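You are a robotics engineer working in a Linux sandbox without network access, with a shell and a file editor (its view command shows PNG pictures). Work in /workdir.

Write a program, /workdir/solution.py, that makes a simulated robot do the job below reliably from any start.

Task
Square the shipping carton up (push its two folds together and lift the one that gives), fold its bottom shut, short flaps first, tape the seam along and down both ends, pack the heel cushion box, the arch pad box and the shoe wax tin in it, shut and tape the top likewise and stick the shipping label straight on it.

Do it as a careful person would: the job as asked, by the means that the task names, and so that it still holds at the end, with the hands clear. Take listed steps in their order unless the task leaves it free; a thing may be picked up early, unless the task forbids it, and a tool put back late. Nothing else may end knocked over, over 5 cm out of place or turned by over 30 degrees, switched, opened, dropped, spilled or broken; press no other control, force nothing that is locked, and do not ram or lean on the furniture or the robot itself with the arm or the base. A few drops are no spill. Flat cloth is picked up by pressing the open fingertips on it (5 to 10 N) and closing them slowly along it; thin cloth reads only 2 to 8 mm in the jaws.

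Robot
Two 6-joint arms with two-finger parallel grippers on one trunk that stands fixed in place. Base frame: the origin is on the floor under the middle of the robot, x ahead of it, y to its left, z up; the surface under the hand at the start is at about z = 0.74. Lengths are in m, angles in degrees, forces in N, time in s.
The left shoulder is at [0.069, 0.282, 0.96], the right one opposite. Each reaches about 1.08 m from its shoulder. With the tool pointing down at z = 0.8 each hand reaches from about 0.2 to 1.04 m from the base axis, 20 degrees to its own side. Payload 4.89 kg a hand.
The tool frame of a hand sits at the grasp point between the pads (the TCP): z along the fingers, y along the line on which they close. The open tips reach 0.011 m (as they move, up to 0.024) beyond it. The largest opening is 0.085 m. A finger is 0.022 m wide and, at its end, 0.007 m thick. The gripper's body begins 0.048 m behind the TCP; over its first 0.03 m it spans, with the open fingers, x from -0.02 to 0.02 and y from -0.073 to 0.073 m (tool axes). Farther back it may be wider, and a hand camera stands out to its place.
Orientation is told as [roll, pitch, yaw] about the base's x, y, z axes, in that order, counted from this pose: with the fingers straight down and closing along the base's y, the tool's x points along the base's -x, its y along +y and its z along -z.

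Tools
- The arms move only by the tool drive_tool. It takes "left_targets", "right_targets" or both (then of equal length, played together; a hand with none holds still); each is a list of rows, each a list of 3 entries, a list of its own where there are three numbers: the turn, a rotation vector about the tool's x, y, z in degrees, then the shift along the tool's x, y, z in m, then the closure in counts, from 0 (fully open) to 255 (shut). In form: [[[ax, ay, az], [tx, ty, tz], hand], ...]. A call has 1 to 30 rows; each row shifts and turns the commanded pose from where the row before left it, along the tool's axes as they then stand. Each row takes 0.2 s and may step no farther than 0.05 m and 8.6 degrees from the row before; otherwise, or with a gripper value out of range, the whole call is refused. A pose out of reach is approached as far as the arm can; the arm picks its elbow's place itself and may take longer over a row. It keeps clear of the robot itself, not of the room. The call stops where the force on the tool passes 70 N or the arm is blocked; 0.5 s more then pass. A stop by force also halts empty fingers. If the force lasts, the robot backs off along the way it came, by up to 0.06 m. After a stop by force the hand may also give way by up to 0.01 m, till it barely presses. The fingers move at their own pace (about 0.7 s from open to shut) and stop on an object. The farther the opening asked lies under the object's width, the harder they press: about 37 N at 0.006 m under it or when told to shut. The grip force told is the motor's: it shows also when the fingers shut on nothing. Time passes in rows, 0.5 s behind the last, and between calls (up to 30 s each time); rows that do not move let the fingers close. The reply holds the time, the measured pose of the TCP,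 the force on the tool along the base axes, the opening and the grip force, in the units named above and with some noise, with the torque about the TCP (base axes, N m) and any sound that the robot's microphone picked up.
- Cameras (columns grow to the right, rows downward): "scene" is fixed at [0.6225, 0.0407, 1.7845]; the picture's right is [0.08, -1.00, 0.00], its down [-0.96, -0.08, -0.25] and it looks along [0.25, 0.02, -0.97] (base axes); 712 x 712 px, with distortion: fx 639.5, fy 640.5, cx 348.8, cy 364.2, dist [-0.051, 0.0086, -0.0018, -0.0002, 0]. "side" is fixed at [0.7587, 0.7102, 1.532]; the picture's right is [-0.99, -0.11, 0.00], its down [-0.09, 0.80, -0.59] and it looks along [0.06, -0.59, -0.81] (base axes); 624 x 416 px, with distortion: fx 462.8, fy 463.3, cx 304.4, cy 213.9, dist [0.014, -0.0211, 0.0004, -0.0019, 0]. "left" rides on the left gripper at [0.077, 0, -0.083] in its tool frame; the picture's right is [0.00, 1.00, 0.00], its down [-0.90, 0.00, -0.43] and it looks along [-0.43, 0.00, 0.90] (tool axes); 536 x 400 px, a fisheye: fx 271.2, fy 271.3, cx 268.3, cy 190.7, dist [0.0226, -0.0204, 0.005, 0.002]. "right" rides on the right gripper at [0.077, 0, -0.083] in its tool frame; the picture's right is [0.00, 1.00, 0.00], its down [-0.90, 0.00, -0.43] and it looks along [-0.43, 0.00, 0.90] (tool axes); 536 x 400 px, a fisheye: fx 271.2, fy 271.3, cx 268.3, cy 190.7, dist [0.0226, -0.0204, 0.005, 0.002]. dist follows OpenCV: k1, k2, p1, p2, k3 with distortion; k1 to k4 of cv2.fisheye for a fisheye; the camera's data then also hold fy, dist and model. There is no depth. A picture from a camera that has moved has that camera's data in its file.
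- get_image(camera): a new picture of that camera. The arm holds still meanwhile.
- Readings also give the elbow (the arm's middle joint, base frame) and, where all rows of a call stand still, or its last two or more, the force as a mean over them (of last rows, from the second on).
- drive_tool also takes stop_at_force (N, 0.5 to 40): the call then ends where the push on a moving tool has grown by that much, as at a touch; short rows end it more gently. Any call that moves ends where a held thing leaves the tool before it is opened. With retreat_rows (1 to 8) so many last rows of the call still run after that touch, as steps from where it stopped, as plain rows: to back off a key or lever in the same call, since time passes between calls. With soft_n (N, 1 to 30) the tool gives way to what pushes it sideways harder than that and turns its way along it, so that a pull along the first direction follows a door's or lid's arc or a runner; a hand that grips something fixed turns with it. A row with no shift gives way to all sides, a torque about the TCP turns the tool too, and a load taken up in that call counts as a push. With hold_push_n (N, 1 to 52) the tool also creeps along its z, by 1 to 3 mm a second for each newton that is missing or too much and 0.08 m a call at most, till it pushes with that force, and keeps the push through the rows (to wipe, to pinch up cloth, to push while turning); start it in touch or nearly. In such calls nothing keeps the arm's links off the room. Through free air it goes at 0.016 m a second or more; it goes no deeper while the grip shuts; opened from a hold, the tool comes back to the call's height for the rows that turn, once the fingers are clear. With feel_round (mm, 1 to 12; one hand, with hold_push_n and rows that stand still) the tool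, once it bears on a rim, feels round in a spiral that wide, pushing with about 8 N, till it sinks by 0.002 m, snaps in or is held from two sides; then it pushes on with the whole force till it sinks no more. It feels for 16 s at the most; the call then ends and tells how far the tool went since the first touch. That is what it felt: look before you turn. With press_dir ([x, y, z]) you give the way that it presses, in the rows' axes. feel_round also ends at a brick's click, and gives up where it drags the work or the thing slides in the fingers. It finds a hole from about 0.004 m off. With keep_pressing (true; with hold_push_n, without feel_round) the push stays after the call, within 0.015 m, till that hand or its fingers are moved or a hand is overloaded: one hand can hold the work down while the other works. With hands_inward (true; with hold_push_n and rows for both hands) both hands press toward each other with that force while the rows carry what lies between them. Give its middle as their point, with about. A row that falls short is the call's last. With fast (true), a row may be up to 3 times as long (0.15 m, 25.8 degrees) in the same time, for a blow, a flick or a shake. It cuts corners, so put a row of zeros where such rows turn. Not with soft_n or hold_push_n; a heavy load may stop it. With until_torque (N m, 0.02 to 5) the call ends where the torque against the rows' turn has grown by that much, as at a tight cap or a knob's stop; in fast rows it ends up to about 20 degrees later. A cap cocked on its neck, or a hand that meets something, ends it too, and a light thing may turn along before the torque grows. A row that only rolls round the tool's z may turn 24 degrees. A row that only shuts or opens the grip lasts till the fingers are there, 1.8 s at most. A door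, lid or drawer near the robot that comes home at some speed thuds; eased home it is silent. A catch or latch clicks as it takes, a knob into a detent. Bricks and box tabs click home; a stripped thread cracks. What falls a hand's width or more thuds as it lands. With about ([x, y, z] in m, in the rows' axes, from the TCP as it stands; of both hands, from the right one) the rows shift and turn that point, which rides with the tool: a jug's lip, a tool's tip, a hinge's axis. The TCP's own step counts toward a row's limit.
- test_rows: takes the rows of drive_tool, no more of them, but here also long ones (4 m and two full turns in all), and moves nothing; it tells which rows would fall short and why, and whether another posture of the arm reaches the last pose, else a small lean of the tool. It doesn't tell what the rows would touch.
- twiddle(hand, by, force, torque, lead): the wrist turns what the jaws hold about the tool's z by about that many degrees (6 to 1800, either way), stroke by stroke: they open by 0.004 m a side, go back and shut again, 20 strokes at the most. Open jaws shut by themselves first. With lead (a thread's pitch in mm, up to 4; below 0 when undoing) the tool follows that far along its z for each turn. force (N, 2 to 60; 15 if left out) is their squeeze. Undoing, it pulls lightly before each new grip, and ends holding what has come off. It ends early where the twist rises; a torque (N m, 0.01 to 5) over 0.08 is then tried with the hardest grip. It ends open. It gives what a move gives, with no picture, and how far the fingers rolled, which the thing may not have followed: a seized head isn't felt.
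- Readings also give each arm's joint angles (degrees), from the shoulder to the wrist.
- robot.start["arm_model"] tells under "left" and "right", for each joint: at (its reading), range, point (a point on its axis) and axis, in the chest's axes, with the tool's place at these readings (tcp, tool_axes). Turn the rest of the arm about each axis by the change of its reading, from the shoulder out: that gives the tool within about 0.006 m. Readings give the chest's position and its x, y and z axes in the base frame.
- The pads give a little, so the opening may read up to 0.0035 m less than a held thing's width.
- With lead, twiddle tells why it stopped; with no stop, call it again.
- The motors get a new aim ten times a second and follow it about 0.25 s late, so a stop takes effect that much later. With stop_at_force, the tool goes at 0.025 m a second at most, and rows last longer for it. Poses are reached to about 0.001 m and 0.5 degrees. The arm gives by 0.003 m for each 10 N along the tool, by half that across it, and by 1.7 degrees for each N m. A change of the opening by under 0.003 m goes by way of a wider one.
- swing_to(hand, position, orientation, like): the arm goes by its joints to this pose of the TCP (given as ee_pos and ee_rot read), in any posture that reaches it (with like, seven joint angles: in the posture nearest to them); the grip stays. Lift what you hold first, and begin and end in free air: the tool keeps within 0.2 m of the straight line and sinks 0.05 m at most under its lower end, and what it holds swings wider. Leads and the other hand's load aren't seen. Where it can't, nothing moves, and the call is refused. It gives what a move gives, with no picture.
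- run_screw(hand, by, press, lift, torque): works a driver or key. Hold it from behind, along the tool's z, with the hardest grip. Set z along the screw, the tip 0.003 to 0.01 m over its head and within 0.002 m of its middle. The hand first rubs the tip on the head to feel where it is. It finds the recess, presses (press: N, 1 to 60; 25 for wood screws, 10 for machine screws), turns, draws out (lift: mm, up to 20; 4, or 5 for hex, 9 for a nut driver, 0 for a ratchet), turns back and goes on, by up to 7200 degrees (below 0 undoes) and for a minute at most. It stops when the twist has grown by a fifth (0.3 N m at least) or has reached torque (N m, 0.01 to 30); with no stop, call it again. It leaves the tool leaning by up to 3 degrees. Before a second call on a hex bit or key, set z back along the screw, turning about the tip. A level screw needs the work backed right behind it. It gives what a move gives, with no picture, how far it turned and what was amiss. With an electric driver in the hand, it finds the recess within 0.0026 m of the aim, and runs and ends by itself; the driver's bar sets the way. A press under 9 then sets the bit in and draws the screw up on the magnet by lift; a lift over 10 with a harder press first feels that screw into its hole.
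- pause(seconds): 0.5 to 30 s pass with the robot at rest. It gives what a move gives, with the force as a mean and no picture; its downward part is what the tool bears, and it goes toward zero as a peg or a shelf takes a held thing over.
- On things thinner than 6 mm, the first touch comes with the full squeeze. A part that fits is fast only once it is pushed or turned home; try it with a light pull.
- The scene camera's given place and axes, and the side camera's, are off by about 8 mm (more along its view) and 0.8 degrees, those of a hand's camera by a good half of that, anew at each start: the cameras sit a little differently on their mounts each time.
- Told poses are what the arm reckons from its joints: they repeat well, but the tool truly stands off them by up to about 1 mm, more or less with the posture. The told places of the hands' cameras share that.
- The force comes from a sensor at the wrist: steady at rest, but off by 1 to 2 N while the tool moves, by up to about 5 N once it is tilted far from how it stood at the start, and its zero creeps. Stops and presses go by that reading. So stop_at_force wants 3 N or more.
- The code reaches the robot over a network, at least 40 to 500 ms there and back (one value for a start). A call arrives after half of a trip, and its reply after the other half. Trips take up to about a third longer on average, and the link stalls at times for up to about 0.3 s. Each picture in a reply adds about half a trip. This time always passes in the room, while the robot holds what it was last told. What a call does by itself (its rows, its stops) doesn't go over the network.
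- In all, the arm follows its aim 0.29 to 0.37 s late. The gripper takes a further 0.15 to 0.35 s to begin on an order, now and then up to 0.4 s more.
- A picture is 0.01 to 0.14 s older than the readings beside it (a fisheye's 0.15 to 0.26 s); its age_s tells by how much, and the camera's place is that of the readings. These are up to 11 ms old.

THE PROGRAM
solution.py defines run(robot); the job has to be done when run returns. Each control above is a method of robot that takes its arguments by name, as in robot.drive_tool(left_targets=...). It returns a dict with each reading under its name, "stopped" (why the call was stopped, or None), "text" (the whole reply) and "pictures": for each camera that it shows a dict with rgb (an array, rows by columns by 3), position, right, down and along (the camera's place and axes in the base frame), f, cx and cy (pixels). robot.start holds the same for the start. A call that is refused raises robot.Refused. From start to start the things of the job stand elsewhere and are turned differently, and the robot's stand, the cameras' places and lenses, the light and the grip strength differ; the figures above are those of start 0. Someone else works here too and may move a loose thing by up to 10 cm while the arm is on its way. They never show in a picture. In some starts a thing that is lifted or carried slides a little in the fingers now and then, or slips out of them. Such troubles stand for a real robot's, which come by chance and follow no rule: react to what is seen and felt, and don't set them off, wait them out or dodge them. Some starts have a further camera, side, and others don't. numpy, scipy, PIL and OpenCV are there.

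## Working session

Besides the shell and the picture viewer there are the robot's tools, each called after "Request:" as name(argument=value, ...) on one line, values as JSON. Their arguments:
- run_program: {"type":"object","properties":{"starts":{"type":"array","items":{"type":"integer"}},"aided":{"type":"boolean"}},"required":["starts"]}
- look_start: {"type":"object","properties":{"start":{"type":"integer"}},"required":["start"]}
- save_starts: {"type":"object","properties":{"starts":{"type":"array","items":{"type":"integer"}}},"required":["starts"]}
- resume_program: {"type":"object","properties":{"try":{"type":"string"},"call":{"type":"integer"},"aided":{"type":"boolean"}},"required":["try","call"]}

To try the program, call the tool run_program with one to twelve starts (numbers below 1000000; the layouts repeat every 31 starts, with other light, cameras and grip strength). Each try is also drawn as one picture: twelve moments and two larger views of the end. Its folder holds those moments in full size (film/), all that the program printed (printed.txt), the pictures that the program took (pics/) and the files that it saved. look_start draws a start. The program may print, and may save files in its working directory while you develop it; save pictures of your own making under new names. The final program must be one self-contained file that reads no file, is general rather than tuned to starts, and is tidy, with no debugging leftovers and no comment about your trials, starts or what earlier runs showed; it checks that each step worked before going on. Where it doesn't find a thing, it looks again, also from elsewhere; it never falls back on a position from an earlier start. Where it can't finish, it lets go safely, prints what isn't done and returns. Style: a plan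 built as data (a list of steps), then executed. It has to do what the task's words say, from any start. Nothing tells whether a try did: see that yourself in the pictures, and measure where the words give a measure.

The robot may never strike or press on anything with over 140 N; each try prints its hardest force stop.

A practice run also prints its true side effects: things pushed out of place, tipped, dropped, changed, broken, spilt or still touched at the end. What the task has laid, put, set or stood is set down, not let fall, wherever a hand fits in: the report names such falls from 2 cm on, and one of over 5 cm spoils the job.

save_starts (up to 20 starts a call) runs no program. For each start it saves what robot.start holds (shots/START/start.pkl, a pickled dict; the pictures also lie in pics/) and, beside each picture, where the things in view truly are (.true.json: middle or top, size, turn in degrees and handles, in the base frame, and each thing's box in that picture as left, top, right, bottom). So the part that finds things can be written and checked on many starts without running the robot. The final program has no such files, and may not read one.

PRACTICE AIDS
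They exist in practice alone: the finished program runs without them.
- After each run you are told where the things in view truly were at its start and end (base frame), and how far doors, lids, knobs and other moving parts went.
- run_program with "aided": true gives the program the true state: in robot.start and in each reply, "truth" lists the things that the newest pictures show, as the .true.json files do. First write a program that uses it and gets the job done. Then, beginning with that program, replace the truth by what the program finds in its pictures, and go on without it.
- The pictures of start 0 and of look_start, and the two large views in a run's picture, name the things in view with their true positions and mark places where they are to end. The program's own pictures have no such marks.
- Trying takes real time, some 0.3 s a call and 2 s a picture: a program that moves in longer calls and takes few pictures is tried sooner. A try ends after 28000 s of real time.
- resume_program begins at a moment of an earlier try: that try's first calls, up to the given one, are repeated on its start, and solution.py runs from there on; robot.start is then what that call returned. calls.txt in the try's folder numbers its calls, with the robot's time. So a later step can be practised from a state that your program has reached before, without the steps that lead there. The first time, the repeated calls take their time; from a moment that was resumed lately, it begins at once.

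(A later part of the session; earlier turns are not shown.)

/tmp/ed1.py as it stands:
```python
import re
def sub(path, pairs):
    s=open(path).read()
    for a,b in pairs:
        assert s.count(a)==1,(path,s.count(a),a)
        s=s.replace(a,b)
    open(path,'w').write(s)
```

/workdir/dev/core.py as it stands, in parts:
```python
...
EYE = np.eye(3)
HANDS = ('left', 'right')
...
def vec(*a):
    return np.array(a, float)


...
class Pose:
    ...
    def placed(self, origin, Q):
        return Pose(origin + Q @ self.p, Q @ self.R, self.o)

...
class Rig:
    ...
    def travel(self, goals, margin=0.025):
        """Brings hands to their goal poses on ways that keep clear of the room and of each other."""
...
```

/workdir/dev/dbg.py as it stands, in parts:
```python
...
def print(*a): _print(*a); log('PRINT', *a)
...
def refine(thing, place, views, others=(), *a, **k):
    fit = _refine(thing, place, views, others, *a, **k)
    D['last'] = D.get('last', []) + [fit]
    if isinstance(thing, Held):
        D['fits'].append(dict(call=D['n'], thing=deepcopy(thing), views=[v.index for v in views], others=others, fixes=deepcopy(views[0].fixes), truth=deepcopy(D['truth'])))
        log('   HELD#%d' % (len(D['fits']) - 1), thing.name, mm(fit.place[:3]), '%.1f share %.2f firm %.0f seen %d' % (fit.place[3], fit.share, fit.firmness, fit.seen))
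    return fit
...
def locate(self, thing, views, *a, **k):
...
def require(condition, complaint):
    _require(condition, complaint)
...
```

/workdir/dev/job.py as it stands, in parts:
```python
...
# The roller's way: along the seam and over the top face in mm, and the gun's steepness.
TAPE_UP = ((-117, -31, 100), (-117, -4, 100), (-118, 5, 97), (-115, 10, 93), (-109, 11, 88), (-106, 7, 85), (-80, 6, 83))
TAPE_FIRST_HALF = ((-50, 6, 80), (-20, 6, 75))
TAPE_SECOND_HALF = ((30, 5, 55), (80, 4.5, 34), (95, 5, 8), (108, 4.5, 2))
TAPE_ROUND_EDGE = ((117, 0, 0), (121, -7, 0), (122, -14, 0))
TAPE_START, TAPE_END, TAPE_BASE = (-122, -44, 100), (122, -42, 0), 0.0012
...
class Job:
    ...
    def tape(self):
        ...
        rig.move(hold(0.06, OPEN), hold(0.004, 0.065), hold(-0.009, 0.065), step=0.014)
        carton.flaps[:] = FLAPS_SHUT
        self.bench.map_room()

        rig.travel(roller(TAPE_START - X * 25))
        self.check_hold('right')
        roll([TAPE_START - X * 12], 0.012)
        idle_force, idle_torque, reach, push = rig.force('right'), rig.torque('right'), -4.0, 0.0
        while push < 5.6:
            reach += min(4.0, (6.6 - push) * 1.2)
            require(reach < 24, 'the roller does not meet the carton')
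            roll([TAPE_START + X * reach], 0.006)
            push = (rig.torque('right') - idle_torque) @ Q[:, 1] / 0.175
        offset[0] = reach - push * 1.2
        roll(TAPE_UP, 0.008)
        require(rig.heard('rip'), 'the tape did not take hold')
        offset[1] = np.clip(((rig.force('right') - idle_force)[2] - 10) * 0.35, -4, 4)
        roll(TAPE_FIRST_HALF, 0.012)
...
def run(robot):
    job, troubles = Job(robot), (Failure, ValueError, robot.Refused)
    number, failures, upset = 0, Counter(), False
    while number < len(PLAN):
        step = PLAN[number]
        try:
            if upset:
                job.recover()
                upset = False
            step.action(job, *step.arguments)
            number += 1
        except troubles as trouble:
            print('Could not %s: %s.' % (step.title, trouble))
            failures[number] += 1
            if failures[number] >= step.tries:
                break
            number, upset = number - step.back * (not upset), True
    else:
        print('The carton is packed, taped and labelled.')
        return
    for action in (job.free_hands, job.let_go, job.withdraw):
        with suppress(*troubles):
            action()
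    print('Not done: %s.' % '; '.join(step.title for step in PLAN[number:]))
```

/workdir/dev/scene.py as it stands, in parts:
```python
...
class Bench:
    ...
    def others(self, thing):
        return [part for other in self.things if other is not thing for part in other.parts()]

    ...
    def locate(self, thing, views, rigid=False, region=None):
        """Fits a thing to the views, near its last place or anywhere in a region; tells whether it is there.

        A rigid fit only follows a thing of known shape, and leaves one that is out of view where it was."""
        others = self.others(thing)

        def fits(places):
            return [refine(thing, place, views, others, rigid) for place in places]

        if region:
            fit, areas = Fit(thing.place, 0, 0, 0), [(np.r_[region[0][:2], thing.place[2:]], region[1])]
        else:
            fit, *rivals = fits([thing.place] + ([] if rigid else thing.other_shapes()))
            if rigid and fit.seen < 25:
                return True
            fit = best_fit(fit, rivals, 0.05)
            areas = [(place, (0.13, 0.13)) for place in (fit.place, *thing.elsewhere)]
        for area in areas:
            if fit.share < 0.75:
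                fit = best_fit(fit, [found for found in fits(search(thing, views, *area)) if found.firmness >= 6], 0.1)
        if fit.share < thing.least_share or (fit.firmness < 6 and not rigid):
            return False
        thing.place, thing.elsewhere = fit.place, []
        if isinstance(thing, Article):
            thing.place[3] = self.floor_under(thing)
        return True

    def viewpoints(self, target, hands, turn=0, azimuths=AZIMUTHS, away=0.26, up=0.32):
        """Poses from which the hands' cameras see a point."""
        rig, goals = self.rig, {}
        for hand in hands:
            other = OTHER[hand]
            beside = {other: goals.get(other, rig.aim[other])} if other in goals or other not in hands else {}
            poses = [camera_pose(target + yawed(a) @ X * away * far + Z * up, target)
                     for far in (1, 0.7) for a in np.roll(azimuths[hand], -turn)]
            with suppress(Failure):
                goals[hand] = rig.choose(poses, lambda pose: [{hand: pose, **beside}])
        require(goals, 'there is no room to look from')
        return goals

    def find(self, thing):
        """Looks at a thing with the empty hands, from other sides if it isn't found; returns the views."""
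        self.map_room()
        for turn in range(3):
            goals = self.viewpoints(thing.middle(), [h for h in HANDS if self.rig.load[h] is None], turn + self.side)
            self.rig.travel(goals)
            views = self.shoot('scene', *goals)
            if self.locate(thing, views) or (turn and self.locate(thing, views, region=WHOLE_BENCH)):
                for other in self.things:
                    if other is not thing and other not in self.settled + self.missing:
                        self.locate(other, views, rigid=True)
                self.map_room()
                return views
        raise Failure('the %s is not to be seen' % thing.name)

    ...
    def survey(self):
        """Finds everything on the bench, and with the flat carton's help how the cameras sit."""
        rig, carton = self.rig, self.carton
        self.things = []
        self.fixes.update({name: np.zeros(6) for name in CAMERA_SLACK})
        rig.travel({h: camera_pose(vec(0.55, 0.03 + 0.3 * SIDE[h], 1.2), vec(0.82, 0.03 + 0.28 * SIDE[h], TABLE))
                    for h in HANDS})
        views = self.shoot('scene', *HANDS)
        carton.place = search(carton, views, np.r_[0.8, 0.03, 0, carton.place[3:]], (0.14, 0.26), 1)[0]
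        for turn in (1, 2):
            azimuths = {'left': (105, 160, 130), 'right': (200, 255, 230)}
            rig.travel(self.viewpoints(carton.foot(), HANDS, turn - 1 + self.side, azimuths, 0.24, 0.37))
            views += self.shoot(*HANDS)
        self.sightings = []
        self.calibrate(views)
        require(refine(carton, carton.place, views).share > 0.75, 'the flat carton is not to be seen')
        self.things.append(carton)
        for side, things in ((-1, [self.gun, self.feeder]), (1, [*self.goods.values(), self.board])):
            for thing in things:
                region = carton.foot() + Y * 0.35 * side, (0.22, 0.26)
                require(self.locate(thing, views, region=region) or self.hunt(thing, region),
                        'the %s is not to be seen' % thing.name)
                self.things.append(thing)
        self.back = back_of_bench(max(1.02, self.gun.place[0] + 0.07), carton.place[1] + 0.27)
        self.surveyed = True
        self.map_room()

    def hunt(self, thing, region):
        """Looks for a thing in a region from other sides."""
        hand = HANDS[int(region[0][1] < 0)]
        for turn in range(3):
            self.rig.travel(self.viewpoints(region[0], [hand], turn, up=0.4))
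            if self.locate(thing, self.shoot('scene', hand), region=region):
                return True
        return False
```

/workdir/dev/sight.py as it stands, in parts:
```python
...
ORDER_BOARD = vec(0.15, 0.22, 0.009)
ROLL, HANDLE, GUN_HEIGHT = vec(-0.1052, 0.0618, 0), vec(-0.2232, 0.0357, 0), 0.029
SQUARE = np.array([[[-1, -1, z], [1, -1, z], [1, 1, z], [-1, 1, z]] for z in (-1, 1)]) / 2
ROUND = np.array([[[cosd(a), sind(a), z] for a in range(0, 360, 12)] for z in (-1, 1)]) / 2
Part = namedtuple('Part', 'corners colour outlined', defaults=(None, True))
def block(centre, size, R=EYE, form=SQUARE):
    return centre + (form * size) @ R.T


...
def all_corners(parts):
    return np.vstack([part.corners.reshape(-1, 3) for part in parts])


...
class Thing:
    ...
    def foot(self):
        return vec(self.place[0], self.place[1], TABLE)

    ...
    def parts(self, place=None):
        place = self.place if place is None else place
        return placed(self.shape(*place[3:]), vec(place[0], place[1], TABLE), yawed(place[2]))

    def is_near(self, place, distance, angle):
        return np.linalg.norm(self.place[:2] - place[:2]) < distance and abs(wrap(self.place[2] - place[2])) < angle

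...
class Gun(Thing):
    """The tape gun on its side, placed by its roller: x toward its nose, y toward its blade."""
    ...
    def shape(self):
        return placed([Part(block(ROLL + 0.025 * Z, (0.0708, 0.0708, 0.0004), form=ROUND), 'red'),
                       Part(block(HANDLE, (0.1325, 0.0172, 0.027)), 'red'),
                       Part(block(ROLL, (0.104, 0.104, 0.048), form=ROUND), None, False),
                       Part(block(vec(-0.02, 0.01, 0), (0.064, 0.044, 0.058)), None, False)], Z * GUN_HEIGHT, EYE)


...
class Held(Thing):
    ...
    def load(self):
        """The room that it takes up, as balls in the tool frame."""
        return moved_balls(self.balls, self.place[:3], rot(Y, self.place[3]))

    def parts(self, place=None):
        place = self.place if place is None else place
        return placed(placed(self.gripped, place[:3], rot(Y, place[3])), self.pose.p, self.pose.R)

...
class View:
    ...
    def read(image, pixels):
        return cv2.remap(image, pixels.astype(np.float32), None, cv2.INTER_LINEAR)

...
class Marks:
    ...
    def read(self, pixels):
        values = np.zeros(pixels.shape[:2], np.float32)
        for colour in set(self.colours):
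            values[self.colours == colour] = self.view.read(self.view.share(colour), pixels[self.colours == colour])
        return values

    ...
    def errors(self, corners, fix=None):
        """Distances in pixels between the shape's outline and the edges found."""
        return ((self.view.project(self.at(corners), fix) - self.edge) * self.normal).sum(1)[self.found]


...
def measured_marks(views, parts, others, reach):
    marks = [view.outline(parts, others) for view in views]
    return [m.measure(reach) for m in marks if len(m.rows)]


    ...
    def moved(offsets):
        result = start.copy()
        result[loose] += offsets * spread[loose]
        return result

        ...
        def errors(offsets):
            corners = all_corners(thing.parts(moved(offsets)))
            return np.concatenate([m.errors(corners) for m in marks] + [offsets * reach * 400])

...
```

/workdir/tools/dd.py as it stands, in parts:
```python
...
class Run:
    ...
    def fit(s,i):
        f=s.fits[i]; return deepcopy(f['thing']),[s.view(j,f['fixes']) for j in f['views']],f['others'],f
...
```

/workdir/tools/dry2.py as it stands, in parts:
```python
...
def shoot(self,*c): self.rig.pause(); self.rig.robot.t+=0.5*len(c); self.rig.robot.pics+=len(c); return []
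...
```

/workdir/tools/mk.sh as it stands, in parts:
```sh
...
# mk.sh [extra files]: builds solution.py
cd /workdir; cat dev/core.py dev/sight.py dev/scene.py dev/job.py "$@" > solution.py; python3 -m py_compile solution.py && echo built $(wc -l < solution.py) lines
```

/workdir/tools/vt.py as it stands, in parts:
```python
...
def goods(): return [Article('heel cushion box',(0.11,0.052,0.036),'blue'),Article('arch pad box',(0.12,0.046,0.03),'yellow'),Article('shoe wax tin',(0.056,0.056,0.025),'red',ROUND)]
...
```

View /workdir/v/a.png

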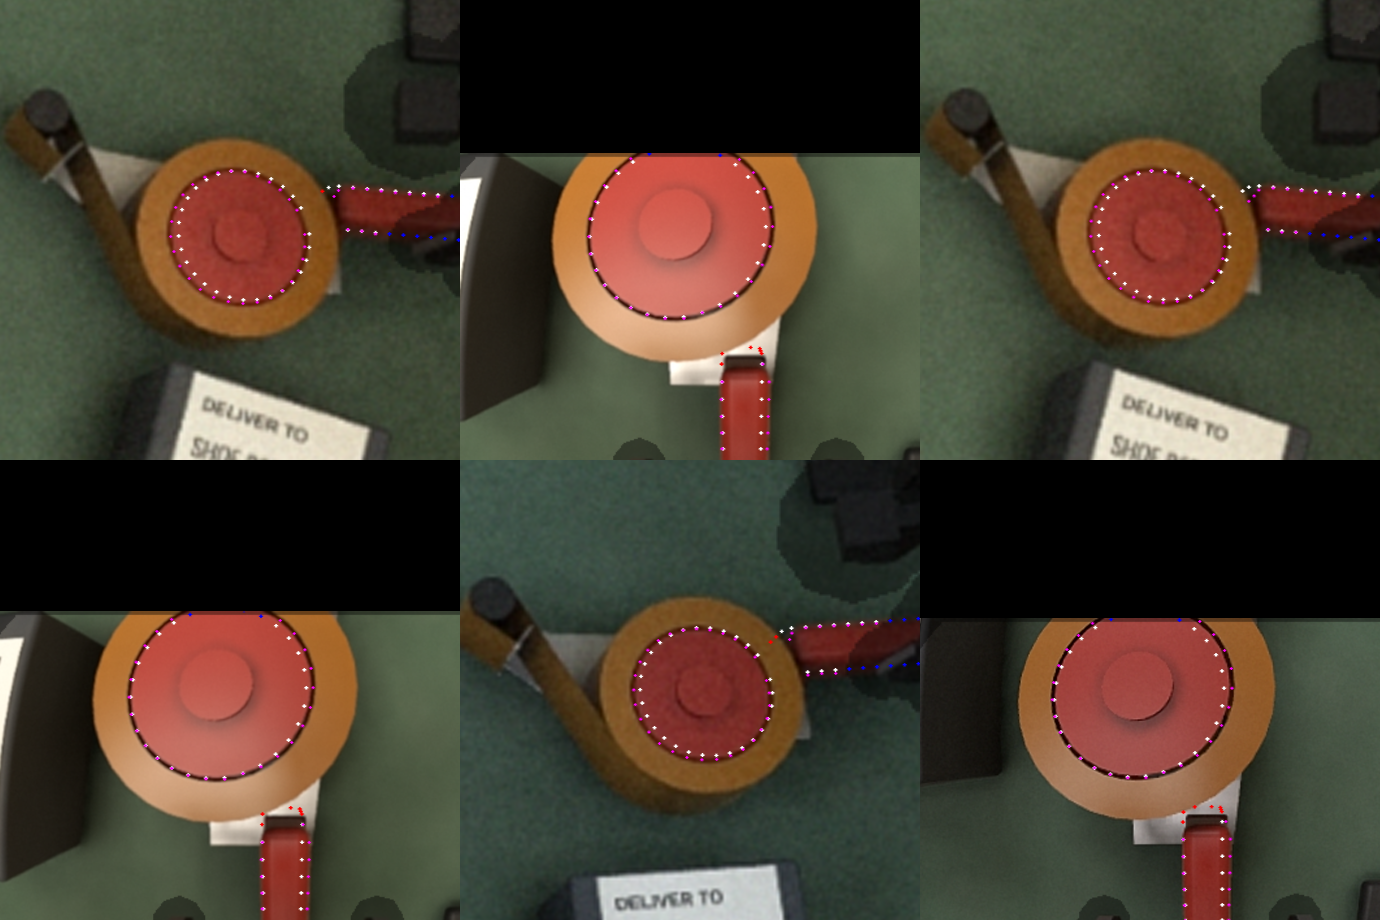

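```bash
cd /workdir; cat > /tmp/gun.py <<'EOF'
exec(open('/workdir/tools/dd.py').read())
P=np.array([-0.1052,0.0618,0.025,0.0708,-0.164,-0.2895,0.0357,0.0172,0.0135])
def shape(self):
    return placed([Part(block(vec(P[0],P[1],P[2]),(P[3],P[3],0.0004),form=ROUND),'red'),
      Part(block(vec((P[4]+P[5])/2,P[6],0),(P[4]-P[5],P[7],2*P[8])),'red'),
      Part(block(vec(P[0],P[1],0),(0.104,0.104,2*P[2]-0.002),form=ROUND),None,False),
      Part(block(vec(-0.02,0.01,0),(0.064,0.044,0.058)),None,False)],Z*GUN_HEIGHT,EYE)
Gun.shape=shape
S=[]
for run in ('029_start0','029_start2','029_start3','029_start22'):
  R=Run(run); fx=pickle.load(open('/tmp/fix_%s.pkl'%run,'rb')); fx2=pickle.load(open('/tmp/fix2_%s.pkl'%run,'rb'))
  for i,f in enumerate(R.fits):
    if isinstance(f['thing'],Gun) and len(f['views'])!=3 and f['true'] is not None:
        f['fixes']=dict(fx); th,views,o,f=R.fit(i); th.place=f['true'].copy(); S.append((th,views,o,run,i,f['fixes'],fx2))
for reach in (0.008,0.004,0.004):
    M=[measured_marks(v,th.parts(),o,reach) for th,v,o,*_ in S]
    def err(p):
        P[:]=p[:9]; out=[p[9:]*3]
        for k,(s,ms) in enumerate(zip(S,M)):
            c=all_corners(s[0].parts(s[0].place+p[9+3*k:12+3*k]*(0.0005,0.0005,0.3))); out+=[m.errors(c)*m.pixel[m.found]**0.5/0.001**0.5 for m in ms]
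        return np.concatenate(out)
    r=least_squares(err,np.r_[P,np.zeros(3*len(S))],loss='soft_l1',f_scale=0.7,x_scale='jac',max_nfev=12); P[:]=r.x[:9]; print(P*1000,np.median(abs(r.fun)))
for th,views,o,run,i,fx,fx2 in S:
    fx.update(fx2); r=[refine(th,th.place,v,o,True) for v in (views,views[:1],views[1:])]
    print(run,i,*['| %s sh %.2f fm %.0f n %d'%((x.place-th.place)*[1000,1000,1],x.share,x.firmness,x.seen) for x in r])
EOF
python3 /tmp/gun.py
```

```text
[-106.4   62.2   26.5   72.7 -170.  -294.6   34.4   19.5   11.8] 0.6625597045374112
[-106.3   62.3   26.6   72.6 -169.3 -295.4   34.6   19.8   11.7] 0.6312318719478693
[-106.3   62.3   26.6   72.6 -169.4 -295.3   34.6   19.7   11.7] 0.6391595524402204
029_start0 0 | [-0.8  1.3  0. ] sh 0.85 fm 60 n 366 | [-0.7  1.3 -0.3] sh 0.97 fm 17 n 71 | [-0.7  1.2  0.2] sh 0.87 fm 43 n 294
029_start0 62 | [ 1.7 -1.9 -0.1] sh 0.78 fm 19 n 110 | [-0.7  0.9 -0.3] sh 0.98 fm 14 n 43 | [ 1.9 -2.2 -0.2] sh 1.00 fm 14 n 67
029_start0 113 | [ 1.8 -1.9 -0.2] sh 0.78 fm 19 n 111 | [-0.6  0.9 -0.3] sh 0.98 fm 14 n 44 | [ 2.1 -2.2 -0.2] sh 1.00 fm 14 n 68
029_start2 0 | [-2.5  0.7  0.4] sh 0.90 fm 49 n 334 | [-2.   0.3  0. ] sh 1.00 fm 14 n 58 | [-2.3  0.7  0.5] sh 0.91 fm 36 n 276
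029_start2 54 | [ 0.4 -1.7 -0.3] sh 0.95 fm 31 n 116 | [-1.1 -0.3 -0.5] sh 1.00 fm 14 n 44 | [ 1.  -2.1 -0.4] sh 1.00 fm 19 n 74
029_start2 105 | [ 1.2 -1.9 -0.6] sh 0.92 fm 30 n 117 | [-0.3 -0.4 -0.8] sh 1.00 fm 14 n 44 | [ 1.7 -2.2 -0.7] sh 1.00 fm 19 n 74
029_start3 0 | [-1.  -0.1  0.3] sh 0.97 fm 51 n 329 | [-0.7 -0.3 -0.1] sh 0.99 fm 17 n 71 | [-0.7 -0.2  0.5] sh 1.00 fm 35 n 257
029_start3 54 | [ 2.1 -2.7 -0.2] sh 0.79 fm 21 n 109 | [ 0.  -0.8 -0.4] sh 0.98 fm 14 n 42 | [ 2.7 -3.1 -0.3] sh 1.00 fm 14 n 67
029_start22 0 | [-1.7  2.8  0.9] sh 0.95 fm 57 n 358 | [-1.4  3.1  0.6] sh 0.99 fm 16 n 69 | [-1.8  2.3  1.1] sh 0.96 fm 42 n 289
029_start22 63 | [ 1.5 -0.2  0.1] sh 0.90 fm 23 n 112 | [-0.7  2.7  0.3] sh 1.00 fm 13 n 41 | [ 1.7 -0.5  0.1] sh 1.00 fm 16 n 71
```

```bash
cd /workdir; cat > /tmp/e.py <<'EOF'
exec(open('/tmp/ed1.py').read().split('\nsub(')[0])
sub('dev/sight.py',[("vec(-0.1052, 0.0618, 0), vec(-0.2232, 0.0357, 0), 0.029","vec(-0.1063, 0.0623, 0), vec(-0.2324, 0.0346, 0), 0.029"),
("ROLL + 0.025 * Z, (0.0708, 0.0708, 0.0004)","ROLL + 0.0266 * Z, (0.0726, 0.0726, 0.0004)"),
("(0.1325, 0.0172, 0.027)","(0.126, 0.0197, 0.0234)"),("(0.104, 0.104, 0.048)","(0.104, 0.104, 0.051)")])
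sub('dev/scene.py',[("        if fit.share < thing.least_share or","        if fit.share < thing.least_share - 0.1 * rigid or"),
("""                        self.locate(other, views, rigid=True)
""","""                        self.notice(other, views)
"""),
("    def viewpoints(self,",'''    def notice(self, thing, views):
        """Takes note if a thing that happens to be in view has been moved."""
        fit = refine(thing, thing.place, views, self.others(thing), rigid=True)
        if fit.seen > 40 and (fit.share < 0.6 or not thing.is_near(fit.place, 0.01, 5)):
            self.locate(thing, views)

    def viewpoints(self,'''),
("""        for side, things in ((-1, [self.gun, self.feeder]), (1, [*self.goods.values(), self.board])):
            for thing in things:
                region = carton.foot() + Y * 0.35 * side, (0.22, 0.26)
                require(self.locate(thing, views, region=region) or self.hunt(thing, region),
                        'the %s is not to be seen' % thing.name)
                self.things.append(thing)
""","""        for side, things in ((-1, [self.gun, self.feeder]), (1, self.goods.values())):
            for thing in things:
                self.seek(thing, views, (carton.foot() + Y * 0.35 * side, (0.22, 0.26)))
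        self.seek(self.board, views, (np.median([article.foot() for article in self.goods.values()], axis=0), (0.06, 0.06)))
"""),
("""    def hunt(self, thing, region):
        \"\"\"Looks for a thing in a region from other sides.\"\"\"
        hand = HANDS[int(region[0][1] < 0)]
        for turn in range(3):
            self.rig.travel(self.viewpoints(region[0], [hand], turn, up=0.4))
            if self.locate(thing, self.shoot('scene', hand), region=region):
                return True
        return False
""","""    def seek(self, thing, views, region):
        \"\"\"Finds a thing in a region: in these views, or else from other sides.\"\"\"
        hand, turn = HANDS[int(region[0][1] < 0)], 0
        while not self.locate(thing, views, region=region):
            require(turn < 3, 'the %s is not to be seen' % thing.name)
            self.rig.travel(self.viewpoints(region[0], [hand], turn, up=0.4))
            views, turn = self.shoot('scene', hand), turn + 1
        self.things.append(thing)
""")])
sub('dev/job.py',[("TAPE_UP = ((-117, -31, 100), (-117, -4, 100), (-118, 5, 97), (-115, 10, 93), (-109, 11, 88), (-106, 7, 85), (-80, 6, 83))",
"TAPE_UP = ((-117, -31, 100), (-117, -5, 100), (-124, 2, 99), (-124, 9, 97), (-117, 14, 93), (-107, 15, 88), (-105, 7, 85),\n           (-80, 6, 83))"),
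("(95, 5, 8), (108, 4.5, 2))","(95, 5, 8), (110, 4.5, 2))"),
("TAPE_ROUND_EDGE = ((117, 0, 0), (121, -7, 0), (122, -14, 0))","TAPE_ROUND_EDGE = ((117, 11, 0), (127, 7, 0), (130, -2, 0), (122, -7, 0), (122, -14, 0))"),
("while push < 5.6:","while push < 4.9:"),("(6.6 - push) * 1.2","(5.9 - push) * 1.2"),
("            print('Could not %s: %s.' % (step.title, trouble))","            print('Trouble while trying to %s: %s.' % (step.title, trouble))")])
EOF
python3 /tmp/e.py; tools/mk.sh dev/dbg.py; timeout 300 python3 tools/dry2.py 2 | tail -4
```

```text
built 1954 lines
   !! pack the heel cushion box | pack 1629  {'l-carton': -0.0}
   !! pack the heel cushion box | set_down 1485  {'l-carton': -0.0}
   !! peel the label off the feeder | peel_label 1652  {'r-label feeder': 0.0004}
   calls 170 pics 113 sim 607 cpu 17.7
```

Request:
run_program(starts=[2,0,3,22], aided=true)

```text
start 2: the program ran to its end; ended at 713 s after 363 calls; force stops 0; side effects: none; picture: runs/031_start2/film.png
truly, at the start (base frame, m): shipping carton middle [0.788, 0.07, 0.742], turned -90.0 degrees; heel cushion box middle [0.853, 0.449, 0.767], turned -171.0 degrees; shipping carton inside top [0.743, 0.07, 0.833], turned -90.0 degrees; arch pad box middle [0.865, 0.37, 0.764], turned -171.0 degrees; shoe wax tin middle [0.877, 0.292, 0.761], turned -171.0 degrees; shipping label middle [0.709, -0.34, 0.815], turned -90.0 degrees; shipping carton back bottom flap middle [0.692, -0.11, 0.752], turned to 0.0 degrees (shut 90.0, open 0.0); shipping carton right bottom flap middle [0.696, -0.13, 0.745], turned to -0.0 degrees (shut 90.0, open 0.0); shipping carton back wall middle [0.788, -0.11, 0.752], turned to 178.0 degrees (shut 90.0, open 0.0); shipping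 carton right wall middle [0.788, -0.13, 0.745], turned to 2.0 degrees (shut 90.0, open 0.0); label feeder middle [0.723, -0.34, 0.777], turned -90.0 degrees; shipping carton back top flap middle [0.884, -0.11, 0.752], turned to 0.0 degrees (shut 90.0, open 0.0); shipping carton right top flap middle [0.88, -0.13, 0.745], turned to -0.0 degrees (shut 90.0, open 0.0); shipping carton front bottom flap middle [0.692, 0.07, 0.742], turned to 0.0 degrees (shut 90.0, open 0.0); shipping carton left bottom flap middle [0.696, 0.09, 0.749], turned to 0.0 degrees (shut 90.0, open 0.0); shipping carton left wall middle [0.788, 0.09, 0.749], turned to 2.0 degrees (shut 90.0, open 0.0)
truly, at the end (base frame, m): shipping carton middle [0.796, 0.101, 0.792], turned -40.0 degrees; heel cushion box middle [0.732, 0.073, 0.765], turned -128.0 degrees; shipping carton inside top [0.738, 0.031, 0.748], turned -40.0 degrees; arch pad box middle [0.781, 0.023, 0.762], turned -130.0 degrees; shoe wax tin middle [0.678, 0.009, 0.76], turned -166.0 degrees; shipping label middle [0.717, -0.003, 0.845], turned -129.0 degrees; label feeder middle [0.723, -0.34, 0.777], turned -90.0 degrees; red tape gun middle [0.885, -0.406, 0.769], turned 89.0 degrees; order board middle [0.865, 0.372, 0.744], turned -171.0 degrees; shipping carton left top flap middle [0.69, 0.072, 0.839], turned to 89.9 degrees (shut 90.0, open 0.0); shipping carton left wall middle [0.654, 0.1, 0.792], turned to 87.9 degrees (shut 90.0, open 0.0)
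truly, parts that move: shipping carton back bottom flap turns from 90 (shut) to 0 (open) degrees: 0 at the start, 0 to 90.3 on the way, 90 at the end; shipping carton right bottom flap turns from 90 (shut) to 0 (open) degrees: -0 at the start, -0 to 125 on the way, 89.7 at the end; shipping carton back wall turns from 90 (shut) to 0 (open) degrees: 178 at the start, 50.1 to 178 on the way, 92.1 at the end; shipping carton right wall turns from 90 (shut) to 0 (open) degrees: 2 at the start, 2 to 129.9 on the way, 87.9 at the end; shipping carton back top flap turns from 90 (shut) to 0 (open) degrees: 0 at the start, -0.1 to 90.3 on the way, 90 at the end; shipping carton right top flap turns from 90 (shut) to 0 (open) degrees: -0 at the start, -0 to 112.7 on the way, 89.9 at the end; shipping carton front bottom flap turns from 90 (shut) to 0 (open) degrees: 0 at the start, 0 to 90.3 on the way, 90 at the end; shipping carton left bottom flap turns from 90 (shut) to 0 (open) degrees: 0 at the start, -0.1 to 115.7 on the way, 89.7 at the end
The carton is packed, taped and labelled.

start 0: the program ran to its end; ended at 690 s after 351 calls; force stops 0; side effects: none; picture: runs/031_start0/film.png
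truly, at the start (base frame, m): shipping carton middle [0.845, 0.09, 0.742], turned -107.0 degrees; heel cushion box middle [0.872, 0.438, 0.767], turned 136.0 degrees; shipping carton inside top [0.803, 0.103, 0.833], turned -107.0 degrees; arch pad box middle [0.817, 0.381, 0.764], turned 136.0 degrees; shoe wax tin middle [0.762, 0.323, 0.761], turned 136.0 degrees; shipping label middle [0.717, -0.301, 0.815], turned -104.0 degrees; shipping carton back bottom flap middle [0.7, -0.053, 0.752], turned to 0.0 degrees (shut 90.0, open 0.0); shipping carton right bottom flap middle [0.698, -0.074, 0.745], turned to -0.0 degrees (shut 90.0, open 0.0); label feeder middle [0.731, -0.304, 0.777], turned -104.0 degrees; shipping carton back wall middle [0.792, -0.082, 0.752], turned to 178.0 degrees (shut 90.0, open 0.0); shipping carton back top flap middle [0.884, -0.111, 0.752], turned to 0.0 degrees (shut 90.0, open 0.0); shipping carton front bottom flap middle [0.754, 0.118, 0.742], turned to 0.0 degrees (shut 90.0, open 0.0); shipping carton left bottom flap middle [0.763, 0.136, 0.749], turned to 0.0 degrees (shut 90.0, open 0.0); order board middle [0.818, 0.382, 0.744], turned 136.0 degrees; red tape gun middle [0.883, -0.338, 0.769], turned 90.0 degrees
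truly, at the end (base frame, m): shipping carton middle [0.642, 0.006, 0.881], turned -49.0 degrees; heel cushion box middle [0.872, 0.438, 0.767], turned 136.0 degrees; shipping carton inside top [0.712, 0.066, 0.926], turned -49.0 degrees; arch pad box middle [0.817, 0.381, 0.764], turned 136.0 degrees; shoe wax tin middle [0.762, 0.323, 0.761], turned 136.0 degrees; shipping label middle [0.717, -0.301, 0.815], turned -104.0 degrees; shipping carton left wall middle [0.638, 0.151, 0.881], turned to 89.9 degrees (shut 90.0, open 0.0); shipping carton left bottom flap middle [0.668, 0.116, 0.93], turned to 87.6 degrees (shut 90.0, open 0.0); label feeder middle [0.731, -0.304, 0.777], turned -104.0 degrees; shipping carton back bottom flap middle [0.753, 0.103, 0.96], turned to 52.9 degrees (shut 90.0, open 0.0); shipping carton back wall middle [0.781, 0.127, 0.881], turned to 90.1 degrees (shut 90.0, open 0.0); order board middle [0.818, 0.382, 0.744], turned 136.0 degrees; shipping carton left top flap middle [0.638, 0.151, 0.789], turned to -0.0 degrees (shut 90.0, open 0.0); shipping carton front bottom flap middle [0.67, 0.03, 0.96], turned to 52.8 degrees (shut 90.0, open 0.0); red tape gun middle [0.883, -0.317, 0.769], turned 87.0 degrees; shipping carton back top flap middle [0.78, 0.126, 0.785], turned to 1.4 degrees (shut 90.0, open 0.0)
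truly, parts that move: shipping carton back bottom flap turns from 90 (shut) to 0 (open) degrees: 0 at the start, 0 to 90.3 on the way, 52.9 at the end; shipping carton right bottom flap turns from 90 (shut) to 0 (open) degrees: -0 at the start, -0 to 124.5 on the way, 87.7 at the end; shipping carton back wall turns from 90 (shut) to 0 (open) degrees: 178 at the start, 50.5 to 178 on the way, 90.1 at the end; shipping carton back top flap turns from 90 (shut) to 0 (open) degrees: 0 at the start, 0 to 1.4 on the way, 1.4 at the end; shipping carton front bottom flap turns from 90 (shut) to 0 (open) degrees: 0 at the start, 0 to 90.3 on the way, 52.8 at the end; shipping carton left bottom flap turns from 90 (shut) to 0 (open) degrees: 0 at the start, -0.1 to 114.9 on the way, 87.6 at the end; shipping carton left wall turns from 90 (shut) to 0 (open) degrees: 2 at the start, 2 to 129.5 on the way, 89.9 at the end; shipping carton left top flap turns from 90 (shut) to 0 (open) degrees: 0 at the start, 0 to 0 on the way, -0 at the end
Trouble while trying to make room at the folds of the carton: the carton did not slide along.
Trouble while trying to tape the bottom: the tape gun has slid in the fingers.
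Trouble while trying to tape the bottom: the tape gun has slid in the fingers.
Trouble while trying to tape the bottom: the tape gun has slid in the fingers.
Trouble while trying to tape the bottom: the tape gun has slid in the fingers.
Trouble while trying to tape the bottom: the tape gun has slid in the fingers.
Trouble while trying to tape the bottom: the tape gun has slid in the fingers.
Not done: tape the bottom; put the gun back; check the bottom tape; lay the carton on its side; stand it top up; turn its top seam to the gun; pack the heel cushion box; pack the arch pad box; pack the shoe wax tin; fold the short top flaps; fold the long top flaps; tape the top; put the gun back; check the top tape; peel the label off the feeder; stick the label on; check the label; take the hands away.

start 3: the program ran to its end; ended at 745 s after 397 calls; force stops 0; side effects: none; picture: runs/031_start3/film.png
truly, at the start (base frame, m): shipping carton middle [0.788, 0.02, 0.742], turned -90.0 degrees; heel cushion box middle [0.92, 0.336, 0.767], turned 138.0 degrees; shipping carton inside top [0.743, 0.02, 0.833], turned -90.0 degrees; arch pad box middle [0.867, 0.277, 0.764], turned 138.0 degrees; shoe wax tin middle [0.814, 0.218, 0.761], turned 138.0 degrees; shipping label middle [0.709, -0.39, 0.815], turned -90.0 degrees; shipping carton back bottom flap middle [0.692, -0.16, 0.752], turned to 0.0 degrees (shut 90.0, open 0.0); shipping carton right bottom flap middle [0.696, -0.18, 0.745], turned to -0.0 degrees (shut 90.0, open 0.0); shipping carton back wall middle [0.788, -0.16, 0.752], turned to 178.0 degrees (shut 90.0, open 0.0); label feeder middle [0.723, -0.39, 0.777], turned -90.0 degrees; shipping carton front bottom flap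 middle [0.692, 0.02, 0.742], turned to 0.0 degrees (shut 90.0, open 0.0); shipping carton left bottom flap middle [0.696, 0.04, 0.749], turned to 0.0 degrees (shut 90.0, open 0.0); shipping carton back top flap middle [0.884, -0.16, 0.752], turned to 0.0 degrees (shut 90.0, open 0.0); shipping carton left wall middle [0.788, 0.04, 0.749], turned to 2.0 degrees (shut 90.0, open 0.0); shipping carton front top flap middle [0.884, 0.02, 0.742], turned to 0.0 degrees (shut 90.0, open 0.0); shipping carton left top flap middle [0.88, 0.04, 0.749], turned to 0.0 degrees (shut 90.0, open 0.0)
truly, at the end (base frame, m): shipping carton middle [0.794, 0.001, 0.792], turned -39.0 degrees; heel cushion box middle [0.729, -0.027, 0.765], turned 52.0 degrees; shipping carton inside top [0.737, -0.071, 0.748], turned -39.0 degrees; arch pad box middle [0.781, -0.079, 0.762], turned -128.0 degrees; shoe wax tin middle [0.676, -0.093, 0.76], turned 144.0 degrees; shipping label middle [0.715, -0.105, 0.845], turned -129.0 degrees; label feeder middle [0.723, -0.39, 0.777], turned -90.0 degrees; shipping carton back top flap middle [0.712, -0.11, 0.843], turned to 90.0 degrees (shut 90.0, open 0.0); shipping carton back wall middle [0.683, -0.146, 0.792], turned to 91.4 degrees (shut 90.0, open 0.0); red tape gun middle [0.89, -0.452, 0.769], turned 90.0 degrees; shipping carton right top flap middle [0.79, -0.114, 0.839], turned to 89.9 degrees (shut 90.0, open 0.0); order board middle [0.868, 0.278, 0.744], turned 138.0 degrees
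truly, parts that move: shipping carton back bottom flap turns from 90 (shut) to 0 (open) degrees: 0 at the start, 0 to 90.3 on the way, 90 at the end; shipping carton right bottom flap turns from 90 (shut) to 0 (open) degrees: -0 at the start, -0 to 126.2 on the way, 89.7 at the end; shipping carton back wall turns from 90 (shut) to 0 (open) degrees: 178 at the start, 51 to 178 on the way, 91.4 at the end; shipping carton front bottom flap turns from 90 (shut) to 0 (open) degrees: 0 at the start, 0 to 90.3 on the way, 90 at the end; shipping carton left bottom flap turns from 90 (shut) to 0 (open) degrees: 0 at the start, -0.1 to 113.6 on the way, 89.7 at the end; shipping carton back top flap turns from 90 (shut) to 0 (open) degrees: 0 at the start, -0.2 to 90.3 on the way, 90 at the end; shipping carton left wall turns from 90 (shut) to 0 (open) degrees: 2 at the start, 2 to 129 on the way, 88.6 at the end; shipping carton front top flap turns from 90 (shut) to 0 (open) degrees: 0 at the start, -1.1 to 90.3 on the way, 90.1 at the end
Trouble while trying to tape the bottom: the tape gun has slid in the fingers.
The carton is packed, taped and labelled.

start 22: the program ran to its end; ended at 325 s after 178 calls; force stops 0; side effects: none; picture: runs/031_start22/film.png
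truly, at the start (base frame, m): heel cushion box middle [0.84, 0.464, 0.767], turned 63.0 degrees; shipping carton inside top [0.798, 0.159, 0.833], turned -117.0 degrees; arch pad box middle [0.768, 0.5, 0.764], turned 63.0 degrees; shoe wax tin middle [0.698, 0.536, 0.761], turned 63.0 degrees; shipping label middle [0.689, -0.253, 0.815], turned -112.0 degrees; order board middle [0.77, 0.499, 0.744], turned 63.0 degrees; shipping carton right bottom flap middle [0.666, 0.001, 0.745], turned to -0.0 degrees (shut 90.0, open 0.0); shipping carton back bottom flap middle [0.672, 0.021, 0.752], turned to 0.0 degrees (shut 90.0, open 0.0); label feeder middle [0.702, -0.258, 0.777], turned -112.0 degrees; shipping carton right wall middle [0.749, -0.04, 0.745], turned to 2.0 degrees (shut 90.0, open 0.0); shipping carton back wall middle [0.758, -0.022, 0.752], turned to 178.0 degrees (shut 90.0, open 0.0); shipping carton left bottom flap middle [0.765, 0.198, 0.749], turned to 0.0 degrees (shut 90.0, open 0.0); shipping carton front bottom flap middle [0.752, 0.182, 0.742], turned to 0.0 degrees (shut 90.0, open 0.0); shipping carton right top flap middle [0.832, -0.082, 0.745], turned to -0.0 degrees (shut 90.0, open 0.0); shipping carton back top flap middle [0.844, -0.065, 0.752], turned to 0.0 degrees (shut 90.0, open 0.0)
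truly, at the end (base frame, m): shipping carton middle [0.664, -0.019, 0.881], turned -41.0 degrees; heel cushion box middle [0.84, 0.464, 0.767], turned 63.0 degrees; shipping carton inside top [0.724, 0.05, 0.926], turned -41.0 degrees; arch pad box middle [0.768, 0.5, 0.764], turned 63.0 degrees; shoe wax tin middle [0.698, 0.536, 0.761], turned 63.0 degrees; shipping label middle [0.689, -0.253, 0.815], turned -112.0 degrees; label feeder middle [0.702, -0.258, 0.777], turned -112.0 degrees; shipping carton left wall middle [0.641, 0.122, 0.881], turned to 88.5 degrees (shut 90.0, open 0.0); shipping carton left bottom flap middle [0.675, 0.091, 0.929], turned to 88.7 degrees (shut 90.0, open 0.0); order board middle [0.77, 0.499, 0.744], turned 63.0 degrees; shipping carton back bottom flap middle [0.765, 0.09, 0.962], turned to 49.0 degrees (shut 90.0, open 0.0); shipping carton back wall middle [0.787, 0.116, 0.881], turned to 91.5 degrees (shut 90.0, open 0.0); shipping carton left top flap middle [0.641, 0.122, 0.789], turned to -0.0 degrees (shut 90.0, open 0.0); shipping carton front bottom flap middle [0.687, 0.008, 0.96], turned to 52.7 degrees (shut 90.0, open 0.0); red tape gun middle [0.899, -0.313, 0.769], turned 93.0 degrees
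truly, parts that move: shipping carton right bottom flap turns from 90 (shut) to 0 (open) degrees: -0 at the start, -0 to 126.6 on the way, 88.6 at the end; shipping carton back bottom flap turns from 90 (shut) to 0 (open) degrees: 0 at the start, 0 to 86.6 on the way, 49 at the end; shipping carton right wall turns from 90 (shut) to 0 (open) degrees: 2 at the start, 2 to 129 on the way, 88.5 at the end; shipping carton back wall turns from 90 (shut) to 0 (open) degrees: 178 at the start, 51 to 178 on the way, 91.5 at the end; shipping carton left bottom flap turns from 90 (shut) to 0 (open) degrees: 0 at the start, -0.1 to 114.8 on the way, 88.7 at the end; shipping carton front bottom flap turns from 90 (shut) to 0 (open) degrees: 0 at the start, 0 to 90 on the way, 52.7 at the end; shipping carton right top flap turns from 90 (shut) to 0 (open) degrees: -0 at the start, -0 to -0 on the way, -0 at the end; shipping carton back top flap turns from 90 (shut) to 0 (open) degrees: 0 at the start, -0.2 to 1.4 on the way, 1.4 at the end
Trouble while trying to tape the bottom: the tape gun has slid in the fingers.
Trouble while trying to tape the bottom: the tape gun finds nothing to stand on.
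Trouble while trying to tape the bottom: the tape gun finds nothing to stand on.
Trouble while trying to tape the bottom: the tape gun finds nothing to stand on.
Trouble while trying to tape the bottom: the tape gun finds nothing to stand on.
Trouble while trying to tape the bottom: the tape gun finds nothing to stand on.
Not done: tape the bottom; put the gun back; check the bottom tape; lay the carton on its side; stand it top up; turn its top seam to the gun; pack the heel cushion box; pack the arch pad box; pack the shoe wax tin; fold the short top flaps; fold the long top flaps; tape the top; put the gun back; check the top tape; peel the label off the feeder; stick the label on; check the label; take the hands away.
```

```bash
cd /workdir; cut -c1-165 runs/031_start0/log.txt | sed -n '/== step 8/,$p' | grep -v "^PRINT\|^FAILURE\|take:14[34]" | head -64
```

```text
== step 8 tape the bottom after call 137 rss 326
   loc#23 tape gun 937.4 -197.9 89.2 | sh 0.71 fm 20 n 111 fits 4 cpu 0.5 | err 2.9 -2.4 -0.8
145 290.0 take:1456[4] |r 890 -383 838 F0.5 -0.1 -5.2 o22.1 T-0.25 -0.01 0.01 g37
   HELD#24 tape gun -0.5 -0.1 2.2 1.6 share 1.00 firm 6 seen 17
148 293.8 tape:1539/tr/ap[5] |l 678 71 1056 F0.4 0.7 -0.5 o85.2
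   loc#25 carton 724.7 28.8 49.0 89.1 85.2 48.4 90.0 | sh 0.86 fm 95 n 398 fits 1 cpu 0.1 | err -0.3 -0.7 -0.4 1.1 -3.6 -1.8 bbf=48 fbf=52 lbf=89 lw=88 rbf=89 z881 t
152 300.2 tape:1541[9] |l 676 72 952 F1.2 -1.1 13.9 o66.0
153 307.3 tape:1545/tr[30] |r 884 -114 1066 F0.7 3.5 -3.5 o22.1 T-0.07 0.18 -0.26 g37
   HELD#26 tape gun -0.3 2.1 -10.9 -9.2 share 0.95 firm 2 seen 19
157 312.1 free_hands:1716[4] |l 668 79 990 F0.9 1.0 -0.2 o65.3 STOP in row 4 (left hand): the held thing left the tool; 
158 313.2 free_hands:1716[1] |l 665 81 1001 F0.5 1.2 -0.8 o64.8 |r 884 -114 1067 F0.9 3.5 -4.2 o22.1
159 320.4 put_back:1498/tr[29] |l 619 420 1078 F-0.3 0.5 -0.1 o84.8 |r 890 -378 869 F-0.4 -1.1 -3.1 o22.1
   HELD#27 tape gun -0.5 1.0 -8.5 -7.2 share 1.00 firm 6 seen 17
162 324.1 put_back:1500[5] |r 900 -380 782 F-0.3 -1.2 -3.1 o22.1
163 326.0 set_down:1485[8] |r 900 -380 767 F0.3 -1.7 -2.0 o22.1 STOP in row 6 (right hand): the force on the tool changed
164 327.4 set_down:1485[5] |r 900 -380 767 F0.3 -0.6 -1.5 o22.1 STOP in row 3 (right hand): the force on the tool changed
165 329.1 set_down:1492/gr[1] |r 900 -380 767 F-0.1 -0.3 0.5 o55.6
166 330.5 put_back:1505[2] |r 899 -403 843 F0.2 -1.0 -0.4 o55.6
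167 337.1 recover:1728/tr/fi[27] |l 565 15 1150 F0.8 1.0 0.0 o84.8 |r 778 -120 1149 F1.3 -2.2 0.2 o85.2
   loc#28 carton 718.6 39.4 47.7 88.1 90.3 53.2 90.0 | sh 0.87 fm 160 n 608 fits 4 cpu 0.8 | err -0.9 0.4 -0.4 0.2 1.3 -0.0 bbf=53 fbf=53 ftf=1 lbf=89 lw=88 rbf=89 z
   loc#29 tape gun 930.3 -190.0 90.3 | sh 0.93 fm 9 n 68 fits 1 cpu 0.1
== step 8 tape the bottom after call 171 rss 330
   loc#30 tape gun 937.4 -195.7 89.3 | sh 0.70 fm 19 n 111 fits 4 cpu 0.5 | err 2.9 -2.2 -0.7
179 358.0 take:1456[4] |r 891 -381 838 F-0.2 -0.5 -5.1 o22.1 T-0.20 -0.09 -0.01 g37
   HELD#31 tape gun -0.6 1.0 -0.6 0.1 share 0.89 firm 6 seen 18
182 362.2 tape:1539/tr/ap[7] |l 672 82 1056 F0.6 1.5 -0.1 o84.8
   loc#32 carton 719.2 38.8 47.9 88.1 90.3 53.2 90.0 | sh 0.95 fm 107 n 389 fits 1 cpu 0.1 | err -0.3 -0.2 -0.2 0.2 1.3 -0.0 bbf=53 fbf=53 lbf=89 lw=88 rbf=89 z881 t
186 367.4 tape:1541[9] |l 671 82 951 F1.2 0.0 13.9 o66.8
187 374.2 tape:1545/tr[27] |r 876 -104 1066 F1.6 4.5 -3.8 o22.1 T-0.06 0.17 -0.25 g37
   HELD#33 tape gun -0.4 3.0 -10.2 -8.0 share 1.00 firm 2 seen 19
191 378.9 free_hands:1716[4] |l 662 89 984 F0.8 1.0 1.2 o65.3 |r 859 -124 1083 F0.2 4.0 -3.3 o22.1 STOP in row 4 (left hand): the held thing left the tool; 
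192 380.0 free_hands:1716[1] |l 661 92 1001 F0.8 0.7 -1.2 o64.8 |r 853 -134 1093 F1.9 4.6 -3.8 o22.1
193 386.2 put_back:1498/tr[24] |l 620 420 1078 F0.7 0.0 -0.1 o84.8 |r 890 -376 870 F0.9 -0.2 -3.7 o22.1
   HELD#34 tape gun -1.0 1.3 -8.3 -6.4 share 1.00 firm 6 seen 18
196 389.9 put_back:1500[5] |r 900 -376 782 F0.2 -0.9 -4.0 o22.1
197 391.9 set_down:1485[8] |r 900 -377 768 F-0.7 -0.8 -0.9 o22.1 STOP in row 6 (right hand): the force on the tool changed
198 393.2 set_down:1485[5] |r 900 -377 768 F-0.8 -0.5 -1.1 o22.1 STOP in row 3 (right hand): the force on the tool changed
199 395.0 set_down:1492/gr[1] |r 900 -377 768 F-0.3 -1.3 0.2 o55.6
200 396.3 put_back:1505[2] |r 899 -398 844 F0.6 -0.3 -0.7 o55.6
201 403.0 recover:1728/tr/fi[27] |l 747 196 1150 F0.0 -0.2 -0.2 o84.8 |r 774 -109 1149 F0.2 -0.9 1.7 o85.2
   loc#35 carton 712.2 53.5 43.9 88.8 90.6 53.5 90.0 | sh 0.84 fm 166 n 590 fits 4 cpu 0.8 | err -0.8 -0.5 -0.3 0.8 1.7 0.3 bbf=53 btf=1 fbf=53 ftf=1 lbf=89 lw=88 rb
== step 8 tape the bottom after call 205 rss 330
206 412.4 carry:1355/tr/ap[20] |l 595 171 887 F1.3 1.6 -0.8 o49.9 |r 825 -67 886 F-0.8 -1.3 2.8 o50.4
   loc#36 carton 712.8 53.7 43.8 88.8 90.6 53.5 90.0 | sh 0.84 fm 123 n 338 fits 1 cpu 0.2 | err -0.2 -0.3 -0.5 0.8 1.7 0.3 bbf=53 fbf=53 ftf=1 lbf=89 lw=88 rbf=89 z
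211 417.1 carry:1357[5] |l 617 149 887 F-9.2 11.8 -0.8 o50.4 |r 804 -47 887 F9.9 -12.1 0.7 o50.8
212 420.8 carry:1360[14] |l 629 109 900 F-10.3 11.7 -1.2 o50.4 |r 836 -66 901 F10.9 -10.5 1.4 o50.8
213 423.3 carry:1361[8] |l 610 126 886 F1.6 1.2 -0.8 o49.9 |r 856 -80 884 F-0.5 -0.5 2.4 o50.4
214 429.2 carry:1362/tr/fi[23] |l 762 182 1150 F-0.2 -0.4 -0.3 o84.8 |r 789 -123 1148 F1.3 -1.1 0.7 o85.2
   loc#37 carton 734.0 24.1 50.0 90.7 89.8 52.4 90.0 | sh 0.84 fm 166 n 608 fits 4 cpu 0.8 | err -0.5 -0.4 -0.2 0.8 2.2 0.1 bbf=52 btf=1 fbf=52 ftf=1 lbf=88 lw=90 rb
226 450.0 take:1456[4] |r 889 -377 838 F0.2 -0.8 -4.9 o22.1 T-0.17 -0.04 0.00 g37
   HELD#39 tape gun -0.9 0.8 -0.6 -0.1 share 0.94 firm 6 seen 17
229 454.6 tape:1539/tr/ap[9] |l 686 65 1057 F1.2 0.6 -0.4 o84.8
   loc#40 carton 734.4 23.9 50.2 90.7 89.8 52.4 90.0 | sh 0.92 fm 102 n 388 fits 1 cpu 0.1 | err -0.1 -0.6 -0.1 0.8 2.2 0.1 bbf=52 fbf=52 lbf=88 lw=90 rbf=88 z881 ti
233 459.6 tape:1541[9] |l 684 66 952 F0.4 0.8 12.9 o66.8
234 466.7 tape:1545/tr[30] |r 905 -111 1092 F0.8 3.7 -3.8 o22.1 T-0.04 0.16 -0.25 g37
235 467.8 tape:1545/tr[1] |r 898 -110 1065 F1.2 3.7 -3.7 o22.1 T-0.07 0.17 -0.20 g36
   HELD#41 tape gun -0.7 2.6 -10.7 -8.5 share 1.00 firm 2 seen 18
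239 472.7 free_hands:1716[4] |l 674 75 997 F0.5 1.3 -0.4 o64.8 STOP in row 4 (left hand): the held thing left the tool; 
240 473.8 free_hands:1716[1] |l 674 75 1001 F1.3 0.6 -0.7 o64.8 |r 899 -112 1065 F0.8 4.2 -4.2 o22.1
241 481.3 put_back:1498/tr[29] |l 619 420 1080 F0.1 0.1 0.0 o84.8 |r 889 -373 869 F-0.4 -0.1 -4.1 o22.1
   HELD#42 tape gun -1.4 1.0 -7.4 -6.4 share 1.00 firm 6 seen 18
244 485.0 put_back:1500[5] |r 900 -374 782 F0.2 -0.3 -3.1 o22.1
245 486.9 set_down:1485[8] |r 900 -374 768 F-1.5 -0.8 -1.0 o22.1 STOP in row 6 (right hand): the force on the tool changed
246 488.3 set_down:1485[5] |r 900 -374 768 F-0.5 -1.0 -0.9 o22.1 STOP in row 3 (right hand): the force on the tool changed
```

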